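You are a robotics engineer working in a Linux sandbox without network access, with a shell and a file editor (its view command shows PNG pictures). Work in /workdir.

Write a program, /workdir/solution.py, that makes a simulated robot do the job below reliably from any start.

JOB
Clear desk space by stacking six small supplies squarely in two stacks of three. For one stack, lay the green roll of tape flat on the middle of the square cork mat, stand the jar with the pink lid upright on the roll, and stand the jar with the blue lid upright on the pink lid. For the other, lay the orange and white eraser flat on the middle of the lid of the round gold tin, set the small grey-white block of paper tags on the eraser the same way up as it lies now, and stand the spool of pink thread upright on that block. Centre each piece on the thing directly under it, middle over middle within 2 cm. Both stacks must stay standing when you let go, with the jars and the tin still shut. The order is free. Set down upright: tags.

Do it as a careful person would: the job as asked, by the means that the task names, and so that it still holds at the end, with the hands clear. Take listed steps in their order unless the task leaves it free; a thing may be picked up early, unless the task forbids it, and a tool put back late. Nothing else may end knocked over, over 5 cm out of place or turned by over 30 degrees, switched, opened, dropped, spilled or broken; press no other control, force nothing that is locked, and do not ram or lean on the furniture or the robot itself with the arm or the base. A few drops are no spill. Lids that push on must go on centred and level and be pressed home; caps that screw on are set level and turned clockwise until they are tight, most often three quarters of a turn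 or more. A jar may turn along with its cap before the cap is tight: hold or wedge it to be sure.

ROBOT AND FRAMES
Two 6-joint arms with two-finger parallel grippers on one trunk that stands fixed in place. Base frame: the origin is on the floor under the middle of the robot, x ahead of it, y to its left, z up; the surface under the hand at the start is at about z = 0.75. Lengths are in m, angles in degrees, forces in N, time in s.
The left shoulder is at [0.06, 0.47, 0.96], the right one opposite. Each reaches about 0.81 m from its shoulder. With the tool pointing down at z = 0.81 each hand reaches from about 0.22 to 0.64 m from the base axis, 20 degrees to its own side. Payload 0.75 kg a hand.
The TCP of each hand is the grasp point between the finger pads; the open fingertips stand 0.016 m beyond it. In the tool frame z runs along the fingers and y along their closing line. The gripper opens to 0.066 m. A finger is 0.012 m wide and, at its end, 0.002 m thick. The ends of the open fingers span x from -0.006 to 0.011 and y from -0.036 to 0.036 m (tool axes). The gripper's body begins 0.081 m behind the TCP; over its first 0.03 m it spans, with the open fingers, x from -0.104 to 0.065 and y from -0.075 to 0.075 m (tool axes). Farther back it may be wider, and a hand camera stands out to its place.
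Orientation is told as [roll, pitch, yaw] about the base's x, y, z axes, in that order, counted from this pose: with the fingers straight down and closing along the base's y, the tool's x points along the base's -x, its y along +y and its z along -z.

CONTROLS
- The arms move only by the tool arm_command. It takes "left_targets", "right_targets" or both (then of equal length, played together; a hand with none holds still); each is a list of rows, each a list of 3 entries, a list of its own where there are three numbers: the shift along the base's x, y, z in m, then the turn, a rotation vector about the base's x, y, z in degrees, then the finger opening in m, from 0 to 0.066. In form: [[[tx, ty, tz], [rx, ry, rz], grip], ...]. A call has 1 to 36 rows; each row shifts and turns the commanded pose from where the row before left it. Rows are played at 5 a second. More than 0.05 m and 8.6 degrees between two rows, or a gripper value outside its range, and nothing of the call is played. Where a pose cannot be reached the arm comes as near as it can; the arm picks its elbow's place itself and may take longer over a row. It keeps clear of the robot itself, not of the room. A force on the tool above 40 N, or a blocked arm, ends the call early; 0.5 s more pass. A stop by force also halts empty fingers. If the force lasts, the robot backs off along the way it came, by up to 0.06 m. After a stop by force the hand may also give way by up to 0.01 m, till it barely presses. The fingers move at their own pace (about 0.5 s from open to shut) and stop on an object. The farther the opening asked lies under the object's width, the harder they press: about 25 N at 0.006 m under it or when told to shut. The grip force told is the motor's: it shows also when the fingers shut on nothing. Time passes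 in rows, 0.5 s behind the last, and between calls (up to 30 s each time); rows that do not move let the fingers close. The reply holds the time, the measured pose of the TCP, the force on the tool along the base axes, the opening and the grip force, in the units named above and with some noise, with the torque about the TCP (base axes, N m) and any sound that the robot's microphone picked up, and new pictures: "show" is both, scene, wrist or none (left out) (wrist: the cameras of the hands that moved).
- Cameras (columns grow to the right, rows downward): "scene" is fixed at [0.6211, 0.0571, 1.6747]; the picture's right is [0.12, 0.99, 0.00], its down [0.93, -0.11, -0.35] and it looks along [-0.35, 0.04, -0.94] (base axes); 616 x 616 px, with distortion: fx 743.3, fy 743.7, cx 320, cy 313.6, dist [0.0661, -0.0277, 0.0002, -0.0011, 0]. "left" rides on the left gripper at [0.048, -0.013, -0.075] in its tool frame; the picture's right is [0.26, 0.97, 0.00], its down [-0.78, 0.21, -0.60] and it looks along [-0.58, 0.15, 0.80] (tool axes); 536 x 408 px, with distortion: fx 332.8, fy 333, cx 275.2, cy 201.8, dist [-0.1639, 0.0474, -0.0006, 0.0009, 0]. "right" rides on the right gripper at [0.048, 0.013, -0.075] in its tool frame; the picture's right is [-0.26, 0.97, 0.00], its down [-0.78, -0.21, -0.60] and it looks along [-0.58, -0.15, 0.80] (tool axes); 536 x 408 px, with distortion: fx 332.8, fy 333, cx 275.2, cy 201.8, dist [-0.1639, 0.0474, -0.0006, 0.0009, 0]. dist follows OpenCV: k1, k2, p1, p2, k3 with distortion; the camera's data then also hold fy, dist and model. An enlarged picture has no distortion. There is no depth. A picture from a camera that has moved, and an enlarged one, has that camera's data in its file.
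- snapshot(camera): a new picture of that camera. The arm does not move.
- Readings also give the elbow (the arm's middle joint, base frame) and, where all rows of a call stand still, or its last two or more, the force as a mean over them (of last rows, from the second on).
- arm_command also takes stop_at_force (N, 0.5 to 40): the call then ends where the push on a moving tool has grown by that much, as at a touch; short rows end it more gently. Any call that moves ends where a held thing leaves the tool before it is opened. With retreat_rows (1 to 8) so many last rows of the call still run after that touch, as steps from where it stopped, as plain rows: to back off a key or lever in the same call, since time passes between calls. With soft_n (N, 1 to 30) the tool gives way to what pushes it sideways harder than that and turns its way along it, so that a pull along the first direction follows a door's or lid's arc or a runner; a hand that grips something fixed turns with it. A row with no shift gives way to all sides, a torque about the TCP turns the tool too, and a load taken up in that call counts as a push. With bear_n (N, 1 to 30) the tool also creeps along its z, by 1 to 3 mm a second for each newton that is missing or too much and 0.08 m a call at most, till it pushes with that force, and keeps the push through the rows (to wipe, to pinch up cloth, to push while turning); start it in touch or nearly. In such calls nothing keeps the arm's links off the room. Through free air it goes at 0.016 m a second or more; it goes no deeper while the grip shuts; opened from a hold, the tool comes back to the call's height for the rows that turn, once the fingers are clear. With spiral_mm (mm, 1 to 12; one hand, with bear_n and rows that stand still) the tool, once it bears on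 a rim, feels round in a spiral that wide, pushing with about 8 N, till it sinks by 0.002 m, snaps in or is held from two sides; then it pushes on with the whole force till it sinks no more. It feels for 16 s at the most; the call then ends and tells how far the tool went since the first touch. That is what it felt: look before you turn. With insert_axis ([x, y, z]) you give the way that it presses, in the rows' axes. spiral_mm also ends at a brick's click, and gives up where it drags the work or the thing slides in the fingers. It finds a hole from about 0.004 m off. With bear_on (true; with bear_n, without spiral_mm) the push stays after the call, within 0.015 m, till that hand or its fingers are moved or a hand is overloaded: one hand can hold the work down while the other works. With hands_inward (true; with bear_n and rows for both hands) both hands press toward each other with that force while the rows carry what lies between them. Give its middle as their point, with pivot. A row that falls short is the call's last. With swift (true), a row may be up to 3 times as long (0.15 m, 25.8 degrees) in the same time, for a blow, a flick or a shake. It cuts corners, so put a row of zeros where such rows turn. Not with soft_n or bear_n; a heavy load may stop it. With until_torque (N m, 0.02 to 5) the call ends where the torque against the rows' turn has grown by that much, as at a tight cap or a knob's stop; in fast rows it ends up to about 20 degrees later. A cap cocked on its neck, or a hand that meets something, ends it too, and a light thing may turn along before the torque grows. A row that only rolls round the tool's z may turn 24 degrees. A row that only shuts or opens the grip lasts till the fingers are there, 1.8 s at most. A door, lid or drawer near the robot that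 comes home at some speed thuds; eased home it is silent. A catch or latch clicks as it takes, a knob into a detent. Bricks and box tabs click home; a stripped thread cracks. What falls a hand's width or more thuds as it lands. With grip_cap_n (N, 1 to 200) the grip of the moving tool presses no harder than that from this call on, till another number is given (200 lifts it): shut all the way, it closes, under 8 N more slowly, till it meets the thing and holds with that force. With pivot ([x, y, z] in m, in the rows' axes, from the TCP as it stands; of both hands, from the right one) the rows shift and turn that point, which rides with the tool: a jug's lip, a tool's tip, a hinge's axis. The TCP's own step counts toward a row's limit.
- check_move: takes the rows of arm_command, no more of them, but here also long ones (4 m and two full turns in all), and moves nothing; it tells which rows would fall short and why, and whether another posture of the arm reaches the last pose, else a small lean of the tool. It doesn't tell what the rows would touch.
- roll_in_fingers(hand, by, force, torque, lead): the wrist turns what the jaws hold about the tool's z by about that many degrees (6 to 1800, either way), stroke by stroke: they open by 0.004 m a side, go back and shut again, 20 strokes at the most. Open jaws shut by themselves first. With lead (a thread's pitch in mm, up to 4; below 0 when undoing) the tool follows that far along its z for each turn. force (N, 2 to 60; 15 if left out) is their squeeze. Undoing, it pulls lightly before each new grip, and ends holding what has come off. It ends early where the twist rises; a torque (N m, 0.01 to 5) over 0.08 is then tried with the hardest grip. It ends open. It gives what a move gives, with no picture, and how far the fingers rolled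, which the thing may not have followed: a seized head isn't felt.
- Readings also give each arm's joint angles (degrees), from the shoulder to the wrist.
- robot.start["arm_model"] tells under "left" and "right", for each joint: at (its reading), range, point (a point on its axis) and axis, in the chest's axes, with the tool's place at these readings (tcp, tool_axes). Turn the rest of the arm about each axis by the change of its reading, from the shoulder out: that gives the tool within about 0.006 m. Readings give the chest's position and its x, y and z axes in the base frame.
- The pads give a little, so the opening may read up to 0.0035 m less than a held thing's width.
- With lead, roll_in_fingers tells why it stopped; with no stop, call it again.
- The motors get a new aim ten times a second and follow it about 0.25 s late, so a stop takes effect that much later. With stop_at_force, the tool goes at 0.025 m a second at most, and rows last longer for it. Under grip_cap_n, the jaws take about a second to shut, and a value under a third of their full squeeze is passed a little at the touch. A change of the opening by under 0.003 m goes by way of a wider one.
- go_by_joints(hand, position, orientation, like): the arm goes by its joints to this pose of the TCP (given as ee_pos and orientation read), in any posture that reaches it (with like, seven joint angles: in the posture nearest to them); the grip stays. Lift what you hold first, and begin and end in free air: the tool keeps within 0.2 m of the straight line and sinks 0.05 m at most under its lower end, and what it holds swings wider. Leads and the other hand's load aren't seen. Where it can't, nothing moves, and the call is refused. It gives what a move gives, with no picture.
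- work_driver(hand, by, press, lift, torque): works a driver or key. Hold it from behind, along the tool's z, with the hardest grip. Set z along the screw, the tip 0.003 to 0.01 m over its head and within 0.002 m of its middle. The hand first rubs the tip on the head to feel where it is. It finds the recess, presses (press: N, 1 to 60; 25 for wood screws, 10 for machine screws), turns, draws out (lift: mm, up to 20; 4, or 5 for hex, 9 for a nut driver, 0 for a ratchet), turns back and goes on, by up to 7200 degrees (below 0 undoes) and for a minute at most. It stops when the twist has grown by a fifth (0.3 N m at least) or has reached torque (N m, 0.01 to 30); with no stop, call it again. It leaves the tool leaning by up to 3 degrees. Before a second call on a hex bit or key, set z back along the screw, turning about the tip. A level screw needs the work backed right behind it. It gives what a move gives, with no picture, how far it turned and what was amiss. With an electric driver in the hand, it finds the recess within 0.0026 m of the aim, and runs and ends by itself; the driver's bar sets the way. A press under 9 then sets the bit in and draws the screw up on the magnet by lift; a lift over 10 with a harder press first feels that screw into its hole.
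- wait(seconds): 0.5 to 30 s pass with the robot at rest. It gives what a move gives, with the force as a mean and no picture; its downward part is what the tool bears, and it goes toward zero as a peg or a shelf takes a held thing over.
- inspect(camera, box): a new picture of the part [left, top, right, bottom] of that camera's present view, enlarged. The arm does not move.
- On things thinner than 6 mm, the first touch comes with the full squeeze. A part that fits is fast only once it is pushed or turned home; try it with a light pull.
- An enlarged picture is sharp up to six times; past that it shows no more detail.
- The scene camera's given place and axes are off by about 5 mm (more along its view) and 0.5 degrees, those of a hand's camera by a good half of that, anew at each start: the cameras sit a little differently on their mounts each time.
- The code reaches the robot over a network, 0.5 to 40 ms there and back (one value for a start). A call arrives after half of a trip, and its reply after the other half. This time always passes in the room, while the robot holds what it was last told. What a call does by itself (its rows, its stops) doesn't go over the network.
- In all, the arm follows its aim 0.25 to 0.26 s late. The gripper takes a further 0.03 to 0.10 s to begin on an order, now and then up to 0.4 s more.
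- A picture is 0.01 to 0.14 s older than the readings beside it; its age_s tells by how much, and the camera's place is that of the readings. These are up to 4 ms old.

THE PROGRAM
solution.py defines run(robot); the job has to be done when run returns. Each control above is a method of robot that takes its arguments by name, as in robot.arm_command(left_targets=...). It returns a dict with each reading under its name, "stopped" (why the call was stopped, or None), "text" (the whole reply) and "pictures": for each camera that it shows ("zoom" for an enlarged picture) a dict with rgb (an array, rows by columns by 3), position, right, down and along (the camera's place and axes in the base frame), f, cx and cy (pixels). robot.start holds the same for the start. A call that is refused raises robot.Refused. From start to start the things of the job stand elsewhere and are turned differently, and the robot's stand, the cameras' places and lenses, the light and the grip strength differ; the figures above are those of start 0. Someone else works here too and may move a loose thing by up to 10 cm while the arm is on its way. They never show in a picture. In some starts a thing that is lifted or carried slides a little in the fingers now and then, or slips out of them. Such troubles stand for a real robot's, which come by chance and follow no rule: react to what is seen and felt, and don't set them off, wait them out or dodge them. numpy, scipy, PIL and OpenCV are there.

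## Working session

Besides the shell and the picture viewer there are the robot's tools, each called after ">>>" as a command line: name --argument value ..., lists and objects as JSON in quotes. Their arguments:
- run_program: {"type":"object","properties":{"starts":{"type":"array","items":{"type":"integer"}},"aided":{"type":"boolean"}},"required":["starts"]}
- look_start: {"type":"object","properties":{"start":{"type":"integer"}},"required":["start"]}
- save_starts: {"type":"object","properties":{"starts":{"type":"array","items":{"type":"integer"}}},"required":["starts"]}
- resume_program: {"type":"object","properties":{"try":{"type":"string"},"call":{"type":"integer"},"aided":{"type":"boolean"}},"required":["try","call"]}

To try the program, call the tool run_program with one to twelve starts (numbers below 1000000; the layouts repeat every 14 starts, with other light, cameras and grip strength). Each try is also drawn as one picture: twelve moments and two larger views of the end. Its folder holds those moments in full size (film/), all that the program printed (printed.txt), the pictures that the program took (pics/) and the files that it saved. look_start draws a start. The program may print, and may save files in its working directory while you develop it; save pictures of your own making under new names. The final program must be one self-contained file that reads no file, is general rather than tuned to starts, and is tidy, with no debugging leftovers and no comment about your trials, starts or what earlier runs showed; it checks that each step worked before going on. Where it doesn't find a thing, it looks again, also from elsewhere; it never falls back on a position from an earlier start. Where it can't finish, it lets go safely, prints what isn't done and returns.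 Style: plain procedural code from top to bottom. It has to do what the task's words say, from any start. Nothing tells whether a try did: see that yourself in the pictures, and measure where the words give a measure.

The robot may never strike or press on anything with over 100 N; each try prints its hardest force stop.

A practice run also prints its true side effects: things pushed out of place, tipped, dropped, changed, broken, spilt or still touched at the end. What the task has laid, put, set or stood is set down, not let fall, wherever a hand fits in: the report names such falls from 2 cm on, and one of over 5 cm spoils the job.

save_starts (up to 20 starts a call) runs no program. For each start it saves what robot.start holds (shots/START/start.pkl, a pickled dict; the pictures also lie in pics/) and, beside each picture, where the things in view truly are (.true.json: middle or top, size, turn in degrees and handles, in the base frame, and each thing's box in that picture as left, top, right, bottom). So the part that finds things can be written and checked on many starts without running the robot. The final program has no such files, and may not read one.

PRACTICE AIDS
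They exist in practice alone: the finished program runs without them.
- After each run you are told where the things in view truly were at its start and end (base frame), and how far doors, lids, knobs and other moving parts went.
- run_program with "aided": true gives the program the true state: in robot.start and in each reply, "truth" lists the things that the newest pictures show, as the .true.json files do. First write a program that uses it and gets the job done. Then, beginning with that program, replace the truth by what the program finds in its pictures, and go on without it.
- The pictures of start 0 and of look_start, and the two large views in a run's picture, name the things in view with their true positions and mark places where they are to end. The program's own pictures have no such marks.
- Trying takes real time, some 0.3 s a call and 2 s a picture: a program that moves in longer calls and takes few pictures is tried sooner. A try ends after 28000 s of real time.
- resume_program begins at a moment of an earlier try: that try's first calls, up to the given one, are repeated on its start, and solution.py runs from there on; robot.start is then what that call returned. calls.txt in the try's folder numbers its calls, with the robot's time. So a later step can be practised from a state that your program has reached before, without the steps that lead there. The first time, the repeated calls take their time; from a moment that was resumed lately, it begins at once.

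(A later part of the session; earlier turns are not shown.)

View /workdir/dev/extra_surveys.png

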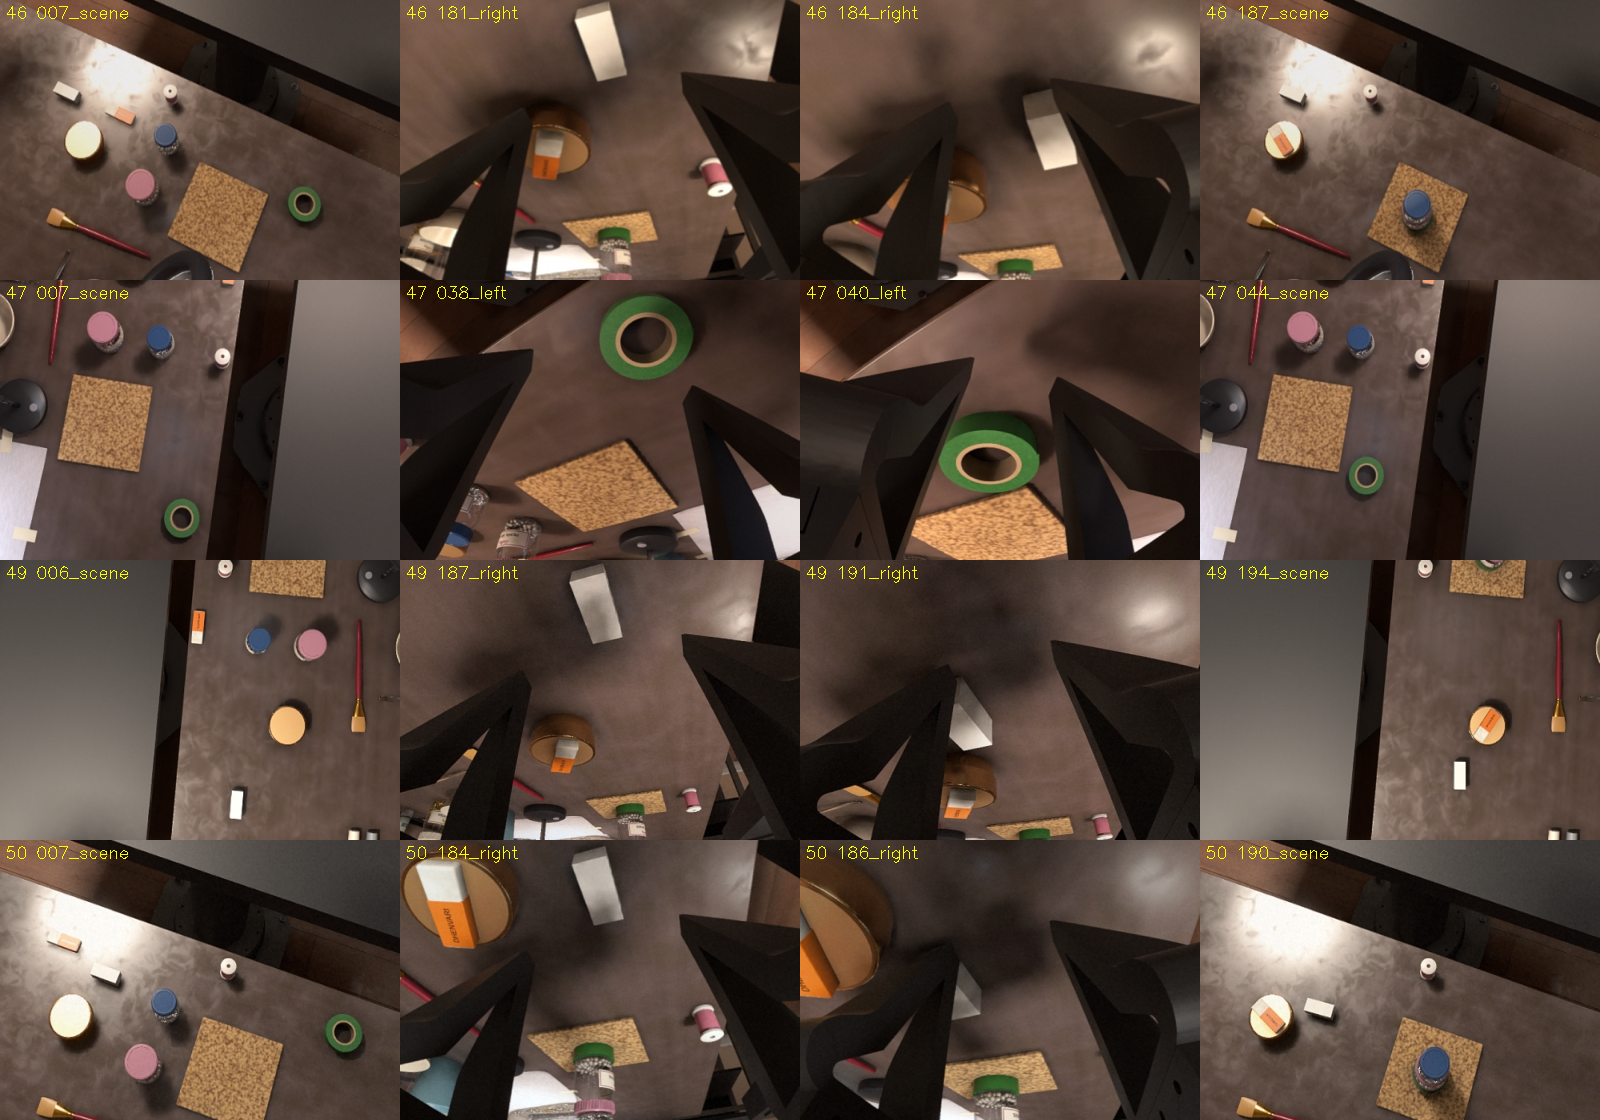

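>>> run_program --starts '[56,57,1008,1009,2021,3034,4047,5060,6073,7086,8099,9112]'

```text
start 56: the program ran to its end; ended at 322 s after 215 calls; force stops 0; side effects: none; picture: runs/020_start56/film.png
truly, at the start (base frame, m): insulating tape middle [0.409, 0.301, 0.759], turned 84.0 degrees; cork drying mat top [0.47, 0.174, 0.755], turned 3.0 degrees; pearl bead jar middle [0.507, 0.025, 0.788], turned -90.0 degrees; bugle bead jar middle [0.407, 0.025, 0.783], turned -90.0 degrees; pearl bead jar lid middle [0.507, 0.025, 0.823], turned -90.0 degrees; eraser middle [0.287, -0.004, 0.756], turned -90.0 degrees; candle tin lid middle [0.478, -0.125, 0.774], turned -90.0 degrees; price tag pad middle [0.382, -0.091, 0.762], turned -90.0 degrees; thread spool middle [0.358, 0.172, 0.771], turned 178.0 degrees; bugle bead jar lid middle [0.407, 0.025, 0.813], turned -90.0 degrees; gold candle tin middle [0.478, -0.125, 0.765], turned -90.0 degrees; ring light middle [0.641, 0.164, 0.955], turned -90.0 degrees; cork drying mat middle [0.47, 0.174, 0.753], turned 3.0 degrees; wide glue brush middle [0.615, -0.018, 0.756], turned -86.0 degrees; ring light key middle [0.617, 0.17, 0.772], slid to -0.0 (shut 0.0, open 0.002)
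truly, at the end (base frame, m): insulating tape middle [0.472, 0.174, 0.765], turned 76.0 degrees; pearl bead jar middle [0.473, 0.173, 0.813], turned -108.0 degrees; bugle bead jar middle [0.475, 0.174, 0.888], turned -106.0 degrees; pearl bead jar lid middle [0.473, 0.173, 0.848], turned -108.0 degrees; eraser middle [0.479, -0.124, 0.79], turned -118.0 degrees; candle tin lid middle [0.478, -0.124, 0.774], turned -90.0 degrees; price tag pad middle [0.479, -0.124, 0.808], turned -118.0 degrees; thread spool middle [0.476, -0.125, 0.841], turned 121.0 degrees; bugle bead jar lid middle [0.475, 0.174, 0.918], turned -106.0 degrees
truly, parts that move: ring light key slides from 0 (shut) to 2 (open) mm: -0 at the start, -0 to -0 on the way, -0 at the end
The stack on the mat stands.
The stack on the tin stands.

start 57: the program ran to its end; ended at 367 s after 258 calls; force stops 0; side effects: none; picture: runs/020_start57/film.png
truly, at the start (base frame, m): insulating tape middle [0.287, 0.394, 0.759], turned -140.0 degrees; cork drying mat top [0.438, 0.225, 0.755], turned -90.0 degrees; pearl bead jar middle [0.457, 0.075, 0.788], turned -90.0 degrees; bugle bead jar middle [0.357, 0.075, 0.783], turned -90.0 degrees; pearl bead jar lid middle [0.457, 0.075, 0.823], turned -90.0 degrees; eraser middle [0.251, -0.08, 0.756], turned -90.0 degrees; candle tin lid middle [0.428, -0.075, 0.774], turned -90.0 degrees; price tag pad middle [0.322, -0.107, 0.762], turned -90.0 degrees; thread spool middle [0.29, 0.226, 0.771], turned 124.0 degrees; bugle bead jar lid middle [0.357, 0.075, 0.813], turned -90.0 degrees; gold candle tin middle [0.428, -0.075, 0.765], turned -90.0 degrees; ring light middle [0.591, 0.214, 0.955], turned -90.0 degrees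; wide glue brush middle [0.565, 0.032, 0.756], turned -86.0 degrees; cork drying mat middle [0.438, 0.225, 0.753], turned -90.0 degrees; ring light key middle [0.567, 0.22, 0.772], slid to -0.0 (shut 0.0, open 0.002); long dinner candle middle [0.576, -0.345, 0.761], turned -180.0 degrees
truly, at the end (base frame, m): insulating tape middle [0.437, 0.225, 0.765], turned -176.0 degrees; pearl bead jar middle [0.436, 0.224, 0.813], turned -87.0 degrees; bugle bead jar middle [0.437, 0.223, 0.888], turned -90.0 degrees; pearl bead jar lid middle [0.436, 0.224, 0.848], turned -87.0 degrees; eraser middle [0.428, -0.075, 0.79], turned -125.0 degrees; candle tin lid middle [0.428, -0.075, 0.774], turned -90.0 degrees; price tag pad middle [0.426, -0.076, 0.808], turned -125.0 degrees; thread spool middle [0.426, -0.075, 0.841], turned 173.0 degrees; bugle bead jar lid middle [0.437, 0.223, 0.918], turned -90.0 degrees; ring light middle [0.591, 0.214, 0.955], turned -90.0 degrees; cork drying mat middle [0.438, 0.225, 0.753], turned -90.0 degrees
truly, parts that move: ring light key slides from 0 (shut) to 2 (open) mm: -0 at the start, -0 to -0 on the way, -0 at the end
The stack on the mat stands.
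The stack on the tin stands.

start 1008: the program ran to its end; ended at 362 s after 239 calls; force stops 0; side effects: none; picture: runs/020_start1008/film.png
truly, at the start (base frame, m): insulating tape middle [0.409, 0.301, 0.759], turned 84.0 degrees; cork drying mat top [0.47, 0.174, 0.755], turned 3.0 degrees; pearl bead jar middle [0.507, 0.025, 0.788], turned -90.0 degrees; bugle bead jar middle [0.407, 0.025, 0.783], turned -90.0 degrees; pearl bead jar lid middle [0.507, 0.025, 0.823], turned -90.0 degrees; eraser middle [0.287, -0.004, 0.756], turned -90.0 degrees; candle tin lid middle [0.478, -0.125, 0.774], turned -90.0 degrees; price tag pad middle [0.382, -0.091, 0.762], turned -90.0 degrees; thread spool middle [0.358, 0.172, 0.771], turned 178.0 degrees; bugle bead jar lid middle [0.407, 0.025, 0.813], turned -90.0 degrees; gold candle tin middle [0.478, -0.125, 0.765], turned -90.0 degrees; ring light middle [0.641, 0.164, 0.955], turned -90.0 degrees; cork drying mat middle [0.47, 0.174, 0.753], turned 3.0 degrees; wide glue brush middle [0.615, -0.018, 0.756], turned -86.0 degrees; ring light key middle [0.617, 0.17, 0.772], slid to -0.0 (shut 0.0, open 0.002)
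truly, at the end (base frame, m): insulating tape middle [0.473, 0.173, 0.765], turned 78.0 degrees; cork drying mat top [0.47, 0.174, 0.755], turned 3.0 degrees; pearl bead jar middle [0.477, 0.172, 0.813], turned -104.0 degrees; bugle bead jar middle [0.478, 0.173, 0.888], turned -106.0 degrees; pearl bead jar lid middle [0.477, 0.172, 0.848], turned -104.0 degrees; eraser middle [0.48, -0.124, 0.79], turned -116.0 degrees; candle tin lid middle [0.478, -0.125, 0.774], turned -90.0 degrees; price tag pad middle [0.482, -0.123, 0.808], turned -117.0 degrees; thread spool middle [0.479, -0.122, 0.841], turned 129.0 degrees; bugle bead jar lid middle [0.478, 0.173, 0.918], turned -106.0 degrees
truly, parts that move: ring light key slides from 0 (shut) to 2 (open) mm: -0 at the start, -0 to -0 on the way, -0 at the end
The stack on the mat stands.
The stack on the tin stands.

start 1009: the program ran to its end; ended at 341 s after 219 calls; force stops 0; side effects: none; picture: runs/020_start1009/film.png
truly, at the start (base frame, m): insulating tape middle [0.287, 0.394, 0.759], turned -140.0 degrees; cork drying mat top [0.438, 0.225, 0.755], turned -90.0 degrees; pearl bead jar middle [0.457, 0.075, 0.788], turned -90.0 degrees; bugle bead jar middle [0.357, 0.075, 0.783], turned -90.0 degrees; pearl bead jar lid middle [0.457, 0.075, 0.823], turned -90.0 degrees; eraser middle [0.251, -0.08, 0.756], turned -90.0 degrees; candle tin lid middle [0.428, -0.075, 0.774], turned -90.0 degrees; price tag pad middle [0.322, -0.107, 0.762], turned -90.0 degrees; thread spool middle [0.29, 0.226, 0.771], turned 124.0 degrees; ring light middle [0.591, 0.214, 0.955], turned -90.0 degrees; bugle bead jar lid middle [0.357, 0.075, 0.813], turned -90.0 degrees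; gold candle tin middle [0.428, -0.075, 0.765], turned -90.0 degrees; cork drying mat middle [0.438, 0.225, 0.753], turned -90.0 degrees; ring light key middle [0.567, 0.22, 0.772], slid to -0.0 (shut 0.0, open 0.002); wide glue brush middle [0.565, 0.032, 0.756], turned -86.0 degrees; brush water cup middle [0.705, 0.212, 0.793], turned -90.0 degrees
truly, at the end (base frame, m): insulating tape middle [0.441, 0.222, 0.765], turned -174.0 degrees; pearl bead jar middle [0.443, 0.222, 0.813], turned -45.0 degrees; bugle bead jar middle [0.445, 0.22, 0.888], turned -90.0 degrees; pearl bead jar lid middle [0.443, 0.222, 0.848], turned -45.0 degrees; eraser middle [0.427, -0.074, 0.79], turned -90.0 degrees; candle tin lid middle [0.428, -0.075, 0.774], turned -90.0 degrees; price tag pad middle [0.427, -0.074, 0.808], turned -91.0 degrees; thread spool middle [0.426, -0.075, 0.841], turned 49.0 degrees; bugle bead jar lid middle [0.445, 0.22, 0.918], turned -90.0 degrees
truly, parts that move: ring light key slides from 0 (shut) to 2 (open) mm: -0 at the start, -0 to -0 on the way, -0 at the end
The stack on the mat stands.
The stack on the tin stands.

start 2021: the program ran to its end; ended at 327 s after 219 calls; force stops 0; side effects: none; picture: runs/020_start2021/film.png
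truly, at the start (base frame, m): insulating tape middle [0.322, 0.262, 0.759], turned 167.0 degrees; cork drying mat top [0.488, 0.125, 0.755], turned -90.0 degrees; pearl bead jar middle [0.507, -0.025, 0.788], turned -90.0 degrees; bugle bead jar middle [0.407, -0.025, 0.783], turned -90.0 degrees; pearl bead jar lid middle [0.507, -0.025, 0.823], turned -90.0 degrees; eraser middle [0.301, -0.188, 0.756], turned -90.0 degrees; candle tin lid middle [0.477, -0.175, 0.774], turned -90.0 degrees; price tag pad middle [0.4, -0.269, 0.762], turned -90.0 degrees; thread spool middle [0.291, -0.016, 0.771], turned -57.0 degrees; gold candle tin middle [0.477, -0.175, 0.765], turned -90.0 degrees; bugle bead jar lid middle [0.407, -0.025, 0.813], turned -90.0 degrees; wide glue brush middle [0.615, -0.068, 0.756], turned -86.0 degrees; long dinner candle middle [0.626, -0.445, 0.761], turned 180.0 degrees; short candle middle [0.661, -0.415, 0.761], turned 180.0 degrees; cork drying mat middle [0.488, 0.125, 0.753], turned -90.0 degrees; ring light middle [0.641, 0.114, 0.955], turned -90.0 degrees
truly, at the end (base frame, m): insulating tape middle [0.489, 0.126, 0.765], turned 141.0 degrees; pearl bead jar middle [0.487, 0.123, 0.813], turned -90.0 degrees; bugle bead jar middle [0.486, 0.12, 0.888], turned -75.0 degrees; pearl bead jar lid middle [0.487, 0.123, 0.848], turned -90.0 degrees; eraser middle [0.48, -0.174, 0.79], turned -120.0 degrees; candle tin lid middle [0.478, -0.175, 0.774], turned -90.0 degrees; price tag pad middle [0.481, -0.171, 0.808], turned -121.0 degrees; thread spool middle [0.482, -0.172, 0.841], turned -57.0 degrees
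truly, parts that move: ring light key slides from 0 (shut) to 2 (open) mm: -0 at the start, -0 to -0 on the way, -0 at the end
The stack on the mat stands.
The stack on the tin stands.

start 3034: the program ran to its end; ended at 362 s after 234 calls; force stops 0; side effects: none; picture: runs/020_start3034/film.png
truly, at the start (base frame, m): insulating tape middle [0.316, 0.202, 0.759], turned -145.0 degrees; cork drying mat top [0.463, 0.155, 0.755], turned 7.0 degrees; pearl bead jar middle [0.507, 0.025, 0.788], turned -90.0 degrees; bugle bead jar middle [0.407, 0.025, 0.783], turned -90.0 degrees; pearl bead jar lid middle [0.507, 0.025, 0.823], turned -90.0 degrees; eraser middle [0.29, -0.049, 0.756], turned -90.0 degrees; candle tin lid middle [0.478, -0.125, 0.774], turned -90.0 degrees; price tag pad middle [0.39, -0.076, 0.762], turned -90.0 degrees; thread spool middle [0.287, 0.081, 0.771], turned -167.0 degrees; bugle bead jar lid middle [0.407, 0.025, 0.813], turned -90.0 degrees; ring light middle [0.641, 0.164, 0.955], turned -90.0 degrees; gold candle tin middle [0.478, -0.125, 0.765], turned -90.0 degrees; cork drying mat middle [0.463, 0.155, 0.753], turned 7.0 degrees; ring light key middle [0.617, 0.17, 0.772], slid to -0.0 (shut 0.0, open 0.002)
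truly, at the end (base frame, m): insulating tape middle [0.465, 0.153, 0.765], turned -146.0 degrees; pearl bead jar middle [0.464, 0.153, 0.813], turned -100.0 degrees; bugle bead jar middle [0.465, 0.154, 0.888], turned -104.0 degrees; pearl bead jar lid middle [0.464, 0.153, 0.848], turned -100.0 degrees; eraser middle [0.479, -0.122, 0.79], turned -115.0 degrees; candle tin lid middle [0.478, -0.125, 0.774], turned -90.0 degrees; price tag pad middle [0.48, -0.123, 0.808], turned -114.0 degrees; thread spool middle [0.479, -0.123, 0.841], turned 175.0 degrees; bugle bead jar lid middle [0.465, 0.154, 0.918], turned -104.0 degrees
truly, parts that move: ring light key slides from 0 (shut) to 2 (open) mm: -0 at the start, -0 to -0 on the way, -0 at the end
The stack on the mat stands.
The stack on the tin stands.

start 4047: the program ran to its end; ended at 326 s after 219 calls; force stops 0; side effects: none; picture: runs/020_start4047/film.png
truly, at the start (base frame, m): insulating tape middle [0.287, 0.394, 0.759], turned -140.0 degrees; cork drying mat top [0.438, 0.225, 0.755], turned -90.0 degrees; pearl bead jar middle [0.457, 0.075, 0.788], turned -90.0 degrees; bugle bead jar middle [0.357, 0.075, 0.783], turned -90.0 degrees; pearl bead jar lid middle [0.457, 0.075, 0.823], turned -90.0 degrees; eraser middle [0.251, -0.08, 0.756], turned -90.0 degrees; candle tin lid middle [0.428, -0.075, 0.774], turned -90.0 degrees; price tag pad middle [0.322, -0.107, 0.762], turned -90.0 degrees; thread spool middle [0.29, 0.226, 0.771], turned 124.0 degrees; ring light middle [0.591, 0.214, 0.955], turned -90.0 degrees; bugle bead jar lid middle [0.357, 0.075, 0.813], turned -90.0 degrees; gold candle tin middle [0.428, -0.075, 0.765], turned -90.0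 degrees; cork drying mat middle [0.438, 0.225, 0.753], turned -90.0 degrees; ring light key middle [0.567, 0.22, 0.772], slid to -0.0 (shut 0.0, open 0.002); wide glue brush middle [0.565, 0.032, 0.756], turned -86.0 degrees; brush water cup middle [0.705, 0.212, 0.793], turned -90.0 degrees
truly, at the end (base frame, m): insulating tape middle [0.438, 0.224, 0.765], turned -179.0 degrees; cork drying mat top [0.438, 0.225, 0.755], turned -90.0 degrees; pearl bead jar middle [0.438, 0.224, 0.813], turned -45.0 degrees; bugle bead jar middle [0.441, 0.222, 0.888], turned -89.0 degrees; pearl bead jar lid middle [0.438, 0.224, 0.848], turned -45.0 degrees; eraser middle [0.429, -0.075, 0.79], turned -120.0 degrees; candle tin lid middle [0.428, -0.075, 0.774], turned -90.0 degrees; price tag pad middle [0.429, -0.076, 0.808], turned -122.0 degrees; thread spool middle [0.428, -0.074, 0.841], turned 54.0 degrees; bugle bead jar lid middle [0.441, 0.222, 0.918], turned -89.0 degrees
truly, parts that move: ring light key slides from 0 (shut) to 2 (open) mm: -0 at the start, -0 to -0 on the way, -0 at the end
The stack on the mat stands.
The stack on the tin stands.

start 5060: the program ran to its end; ended at 333 s after 225 calls; force stops 0; side effects: none; picture: runs/020_start5060/film.png
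truly, at the start (base frame, m): insulating tape middle [0.313, 0.248, 0.759], turned -51.0 degrees; cork drying mat top [0.488, 0.175, 0.755], turned -90.0 degrees; pearl bead jar middle [0.507, 0.025, 0.788], turned -90.0 degrees; bugle bead jar middle [0.407, 0.025, 0.783], turned -90.0 degrees; pearl bead jar lid middle [0.507, 0.025, 0.823], turned -90.0 degrees; eraser middle [0.291, -0.01, 0.756], turned -90.0 degrees; candle tin lid middle [0.478, -0.125, 0.774], turned -90.0 degrees; price tag pad middle [0.409, -0.111, 0.762], turned -90.0 degrees; thread spool middle [0.318, 0.092, 0.771], turned 4.0 degrees; bugle bead jar lid middle [0.407, 0.025, 0.813], turned -90.0 degrees; gold candle tin middle [0.478, -0.125, 0.765], turned -90.0 degrees; ring light middle [0.641, 0.164, 0.955], turned -90.0 degrees; cork drying mat middle [0.488, 0.175, 0.753], turned -90.0 degrees; wide glue brush middle [0.615, -0.018, 0.756], turned -86.0 degrees; ring light key middle [0.617, 0.17, 0.772], slid to -0.0 (shut 0.0, open 0.002)
truly, at the end (base frame, m): insulating tape middle [0.488, 0.175, 0.765], turned -67.0 degrees; cork drying mat top [0.488, 0.175, 0.755], turned -90.0 degrees; pearl bead jar middle [0.49, 0.173, 0.813], turned -104.0 degrees; bugle bead jar middle [0.492, 0.173, 0.888], turned -60.0 degrees; pearl bead jar lid middle [0.49, 0.173, 0.848], turned -104.0 degrees; eraser middle [0.478, -0.123, 0.79], turned -123.0 degrees; candle tin lid middle [0.478, -0.124, 0.774], turned -90.0 degrees; price tag pad middle [0.478, -0.123, 0.808], turned -122.0 degrees; thread spool middle [0.476, -0.122, 0.841], turned -16.0 degrees; bugle bead jar lid middle [0.492, 0.173, 0.918], turned -60.0 degrees
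truly, parts that move: ring light key slides from 0 (shut) to 2 (open) mm: -0 at the start, -0 to -0 on the way, -0 at the end
The stack on the mat stands.
The stack on the tin stands.

start 6073: the program ran to its end; ended at 338 s after 234 calls; force stops 0; side effects: none; picture: runs/020_start6073/film.png
truly, at the start (base frame, m): insulating tape middle [0.335, 0.298, 0.759], turned 43.0 degrees; cork drying mat top [0.46, 0.158, 0.755], turned 95.0 degrees; pearl bead jar middle [0.508, 0.025, 0.788], turned -90.0 degrees; bugle bead jar middle [0.408, 0.025, 0.783], turned -90.0 degrees; pearl bead jar lid middle [0.508, 0.025, 0.823], turned -90.0 degrees; eraser middle [0.338, -0.159, 0.756], turned -90.0 degrees; candle tin lid middle [0.477, -0.125, 0.774], turned -90.0 degrees; price tag pad middle [0.29, -0.197, 0.762], turned -90.0 degrees; thread spool middle [0.324, 0.074, 0.771], turned -166.0 degrees; ring light middle [0.641, 0.164, 0.955], turned -90.0 degrees; bugle bead jar lid middle [0.408, 0.025, 0.813], turned -90.0 degrees; cork drying mat middle [0.46, 0.158, 0.753], turned 95.0 degrees; gold candle tin middle [0.477, -0.125, 0.765], turned -90.0 degrees; ring light key middle [0.617, 0.17, 0.772], slid to -0.0 (shut 0.0, open 0.002); wide glue brush middle [0.615, -0.018, 0.756], turned -86.0 degrees
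truly, at the end (base frame, m): insulating tape middle [0.463, 0.156, 0.765], turned 27.0 degrees; pearl bead jar middle [0.465, 0.159, 0.813], turned -61.0 degrees; bugle bead jar middle [0.466, 0.157, 0.888], turned -106.0 degrees; pearl bead jar lid middle [0.465, 0.159, 0.848], turned -61.0 degrees; eraser middle [0.48, -0.125, 0.79], turned -118.0 degrees; candle tin lid middle [0.478, -0.125, 0.774], turned -90.0 degrees; price tag pad middle [0.48, -0.124, 0.808], turned -118.0 degrees; thread spool middle [0.48, -0.124, 0.841], turned 180.0 degrees; bugle bead jar lid middle [0.466, 0.157, 0.918], turned -106.0 degrees
truly, parts that move: ring light key slides from 0 (shut) to 2 (open) mm: -0 at the start, -0 to -0 on the way, -0 at the end
The stack on the mat stands.
The stack on the tin stands.

start 7086: the program ran to its end; ended at 327 s after 235 calls; force stops 0; side effects: none; picture: runs/020_start7086/film.png
truly, at the start (base frame, m): insulating tape middle [0.316, 0.166, 0.759], turned 178.0 degrees; cork drying mat top [0.438, 0.175, 0.755], turned -90.0 degrees; pearl bead jar middle [0.457, 0.025, 0.788], turned -90.0 degrees; bugle bead jar middle [0.357, 0.025, 0.783], turned -90.0 degrees; pearl bead jar lid middle [0.457, 0.025, 0.823], turned -90.0 degrees; eraser middle [0.236, 0.005, 0.756], turned -90.0 degrees; candle tin lid middle [0.428, -0.125, 0.774], turned -90.0 degrees; price tag pad middle [0.306, -0.238, 0.762], turned -90.0 degrees; thread spool middle [0.301, 0.018, 0.771], turned -35.0 degrees; bugle bead jar lid middle [0.357, 0.025, 0.813], turned -90.0 degrees; gold candle tin middle [0.428, -0.125, 0.765], turned -90.0 degrees; ring light middle [0.591, 0.164, 0.955], turned -90.0 degrees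; cork drying mat middle [0.438, 0.175, 0.753], turned -90.0 degrees; wide glue brush middle [0.565, -0.018, 0.756], turned -86.0 degrees; ring light key middle [0.567, 0.17, 0.772], slid to -0.0 (shut 0.0, open 0.002); long dinner candle middle [0.576, -0.395, 0.761], turned -180.0 degrees
truly, at the end (base frame, m): insulating tape middle [0.439, 0.173, 0.765], turned -176.0 degrees; cork drying mat top [0.438, 0.175, 0.755], turned -90.0 degrees; pearl bead jar middle [0.439, 0.17, 0.813], turned -41.0 degrees; bugle bead jar middle [0.439, 0.17, 0.888], turned -119.0 degrees; pearl bead jar lid middle [0.439, 0.17, 0.848], turned -41.0 degrees; eraser middle [0.428, -0.124, 0.79], turned -137.0 degrees; candle tin lid middle [0.428, -0.125, 0.774], turned -90.0 degrees; price tag pad middle [0.428, -0.124, 0.808], turned -137.0 degrees; thread spool middle [0.428, -0.123, 0.841], turned -35.0 degrees; bugle bead jar lid middle [0.439, 0.17, 0.918], turned -119.0 degrees; long dinner candle middle [0.576, -0.395, 0.761], turned -180.0 degrees
truly, parts that move: ring light key slides from 0 (shut) to 2 (open) mm: -0 at the start, -0 to -0 on the way, -0 at the end
The stack on the mat stands.
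The stack on the tin stands.

start 8099: the program ran to its end; ended at 327 s after 219 calls; force stops 0; side effects: none; picture: runs/020_start8099/film.png
truly, at the start (base frame, m): insulating tape middle [0.266, 0.306, 0.759], turned 124.0 degrees; cork drying mat top [0.408, 0.246, 0.755], turned 90.0 degrees; pearl bead jar middle [0.457, 0.075, 0.788], turned -90.0 degrees; bugle bead jar middle [0.357, 0.075, 0.783], turned -90.0 degrees; pearl bead jar lid middle [0.457, 0.075, 0.823], turned -90.0 degrees; eraser middle [0.237, 0.093, 0.756], turned -90.0 degrees; candle tin lid middle [0.428, -0.075, 0.774], turned -90.0 degrees; price tag pad middle [0.342, -0.228, 0.762], turned -90.0 degrees; thread spool middle [0.281, 0.207, 0.771], turned 71.0 degrees; bugle bead jar lid middle [0.357, 0.075, 0.813], turned -90.0 degrees; gold candle tin middle [0.428, -0.075, 0.765], turned -90.0 degrees; ring light middle [0.591, 0.214, 0.955], turned -90.0 degrees; cork drying mat middle [0.408, 0.246, 0.753], turned 90.0 degrees; wide glue brush middle [0.565, 0.032, 0.756], turned -86.0 degrees; ring light key middle [0.567, 0.22, 0.772], slid to -0.0 (shut 0.0, open 0.002); brush water cup middle [0.705, 0.212, 0.793], turned -90.0 degrees
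truly, at the end (base frame, m): insulating tape middle [0.409, 0.245, 0.765], turned 120.0 degrees; pearl bead jar middle [0.413, 0.243, 0.813], turned -58.0 degrees; bugle bead jar middle [0.414, 0.242, 0.888], turned -106.0 degrees; pearl bead jar lid middle [0.413, 0.243, 0.848], turned -58.0 degrees; eraser middle [0.428, -0.075, 0.79], turned -121.0 degrees; candle tin lid middle [0.428, -0.075, 0.774], turned -90.0 degrees; price tag pad middle [0.429, -0.076, 0.808], turned -120.0 degrees; thread spool middle [0.429, -0.077, 0.841], turned 10.0 degrees; bugle bead jar lid middle [0.414, 0.242, 0.918], turned -106.0 degrees; cork drying mat middle [0.409, 0.246, 0.753], turned 90.0 degrees; ring light middle [0.591, 0.214, 0.955], turned -90.0 degrees
truly, parts that move: ring light key slides from 0 (shut) to 2 (open) mm: -0 at the start, -0 to -0 on the way, -0 at the end
The stack on the mat stands.
The stack on the tin stands.

start 9112: the program ran to its end; ended at 320 s after 218 calls; force stops 0; side effects: none; picture: runs/020_start9112/film.png
truly, at the start (base frame, m): insulating tape middle [0.245, 0.146, 0.759], turned -90.0 degrees; cork drying mat top [0.438, 0.125, 0.755], turned -90.0 degrees; pearl bead jar middle [0.457, -0.025, 0.788], turned -90.0 degrees; bugle bead jar middle [0.357, -0.025, 0.783], turned -90.0 degrees; pearl bead jar lid middle [0.457, -0.025, 0.823], turned -90.0 degrees; eraser middle [0.346, -0.106, 0.756], turned -90.0 degrees; candle tin lid middle [0.427, -0.175, 0.774], turned -90.0 degrees; price tag pad middle [0.299, -0.209, 0.762], turned -90.0 degrees; thread spool middle [0.263, 0.007, 0.771], turned -102.0 degrees; bugle bead jar lid middle [0.357, -0.025, 0.813], turned -90.0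 degrees; ring light middle [0.591, 0.114, 0.955], turned -90.0 degrees; cork drying mat middle [0.438, 0.125, 0.753], turned -90.0 degrees; gold candle tin middle [0.427, -0.175, 0.765], turned -90.0 degrees; ring light key middle [0.567, 0.12, 0.772], slid to -0.0 (shut 0.0, open 0.002); wide glue brush middle [0.565, -0.068, 0.756], turned -86.0 degrees; brush water cup middle [0.705, 0.112, 0.793], turned -90.0 degrees
truly, at the end (base frame, m): insulating tape middle [0.44, 0.126, 0.765], turned -126.0 degrees; cork drying mat top [0.438, 0.125, 0.755], turned -90.0 degrees; pearl bead jar middle [0.442, 0.126, 0.813], turned -63.0 degrees; bugle bead jar middle [0.442, 0.126, 0.888], turned -79.0 degrees; pearl bead jar lid middle [0.442, 0.126, 0.848], turned -63.0 degrees; eraser middle [0.43, -0.175, 0.79], turned -120.0 degrees; candle tin lid middle [0.428, -0.175, 0.774], turned -90.0 degrees; price tag pad middle [0.428, -0.176, 0.808], turned -120.0 degrees; thread spool middle [0.43, -0.176, 0.841], turned -117.0 degrees; long dinner candle middle [0.576, -0.445, 0.761], turned 180.0 degrees
truly, parts that move: ring light key slides from 0 (shut) to 2 (open) mm: -0 at the start, -0 to -0 on the way, -0 at the end
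The stack on the mat stands.
The stack on the tin stands.
```

```bash
cd /workdir/runs; python3 - <<'E'
import cv2,numpy as np,glob,os
rows=[]
for d in sorted(glob.glob('020_*')):
    P=sorted(glob.glob(d+'/pics/*.png')); sc=[i for i,p in enumerate(P) if 'scene' in p][1:]
    print(d,[os.path.basename(P[i])[:3] for i in sc], sum('zoom' not in p and 'scene' not in p for p in P))
    for i in sc[1:-1]:
        r=[]
        for p in (P[sc[0]],P[i-2],P[i-1],P[i]):
            im=cv2.imread(p)
            if 'scene' in p: im=im[130:560,40:580]
            im=cv2.resize(im,(380,290),interpolation=cv2.INTER_AREA); cv2.putText(im,d[9:]+' '+os.path.basename(p),(5,18),0,0.55,(0,255,255),1); r.append(im)
        rows.append(np.hstack(r))
cv2.imwrite('/workdir/dev/extra_surveys2.png',np.vstack(rows))
T=[]
for d in sorted(glob.glob('019_*')+glob.glob('020_*')):
    Z=sorted(glob.glob(d+'/pics/*zoom.png'))[-4:]
    im=np.hstack([cv2.resize(cv2.imread(p),(190,190),interpolation=cv2.INTER_AREA) for p in (Z[1],Z[3])]); cv2.putText(im,d[9:],(5,18),0,0.55,(0,255,255),1); T.append(im)
cv2.imwrite('/workdir/dev/all_ends.png',np.vstack([np.hstack(T[i:i+4]) for i in range(0,24,4)]))
E
cmp /workdir/solution.py 020_start56/solution.py && cmp /workdir/solution.py 019_start44/solution.py && echo same file
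```

```text
020_start1008 ['006', '270'] 64
020_start1009 ['006', '249'] 62
020_start2021 ['007', '251'] 62
020_start3034 ['007', '265'] 64
020_start4047 ['006', '249'] 62
020_start5060 ['007', '256'] 62
020_start56 ['006', '244'] 62
020_start57 ['006', '204', '291'] 64
020_start6073 ['006', '266'] 62
020_start7086 ['007', '266'] 62
020_start8099 ['006', '249'] 62
020_start9112 ['007', '249'] 62
same file
```

View /workdir/dev/extra_surveys2.png

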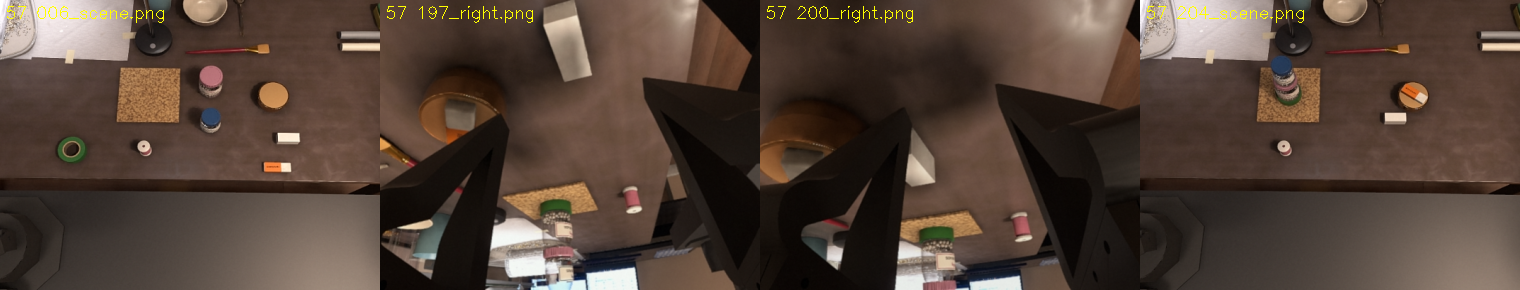

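View /workdir/dev/all_ends.png

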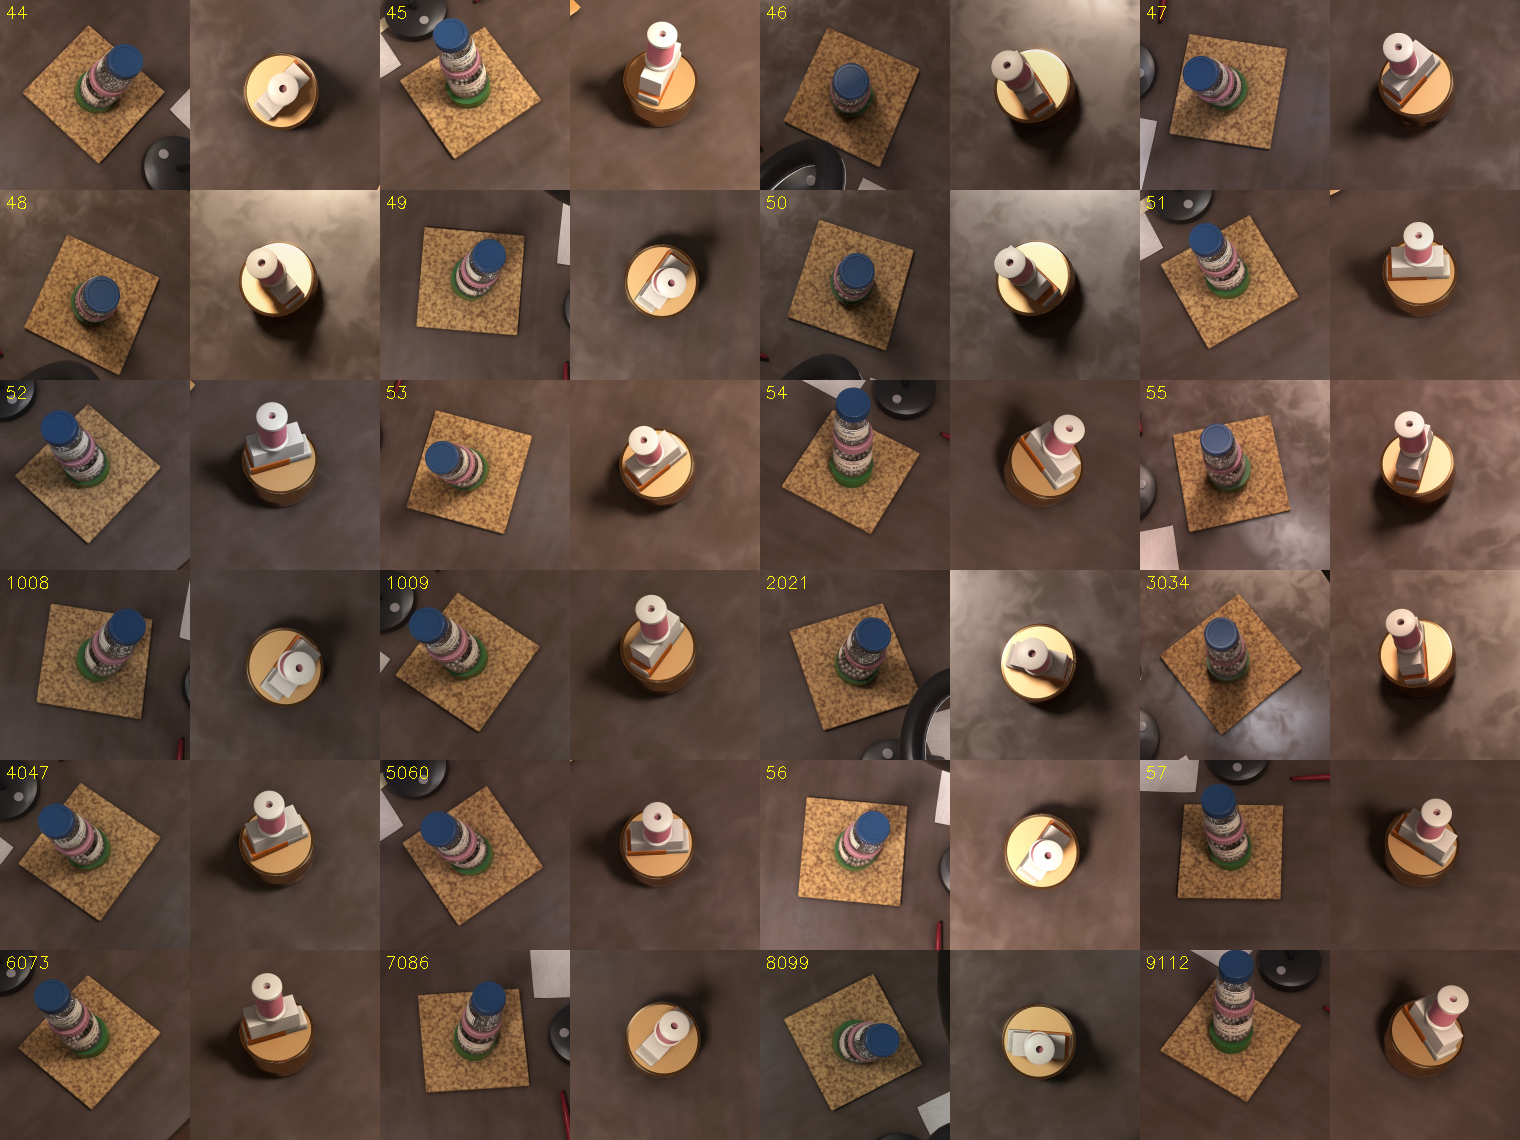

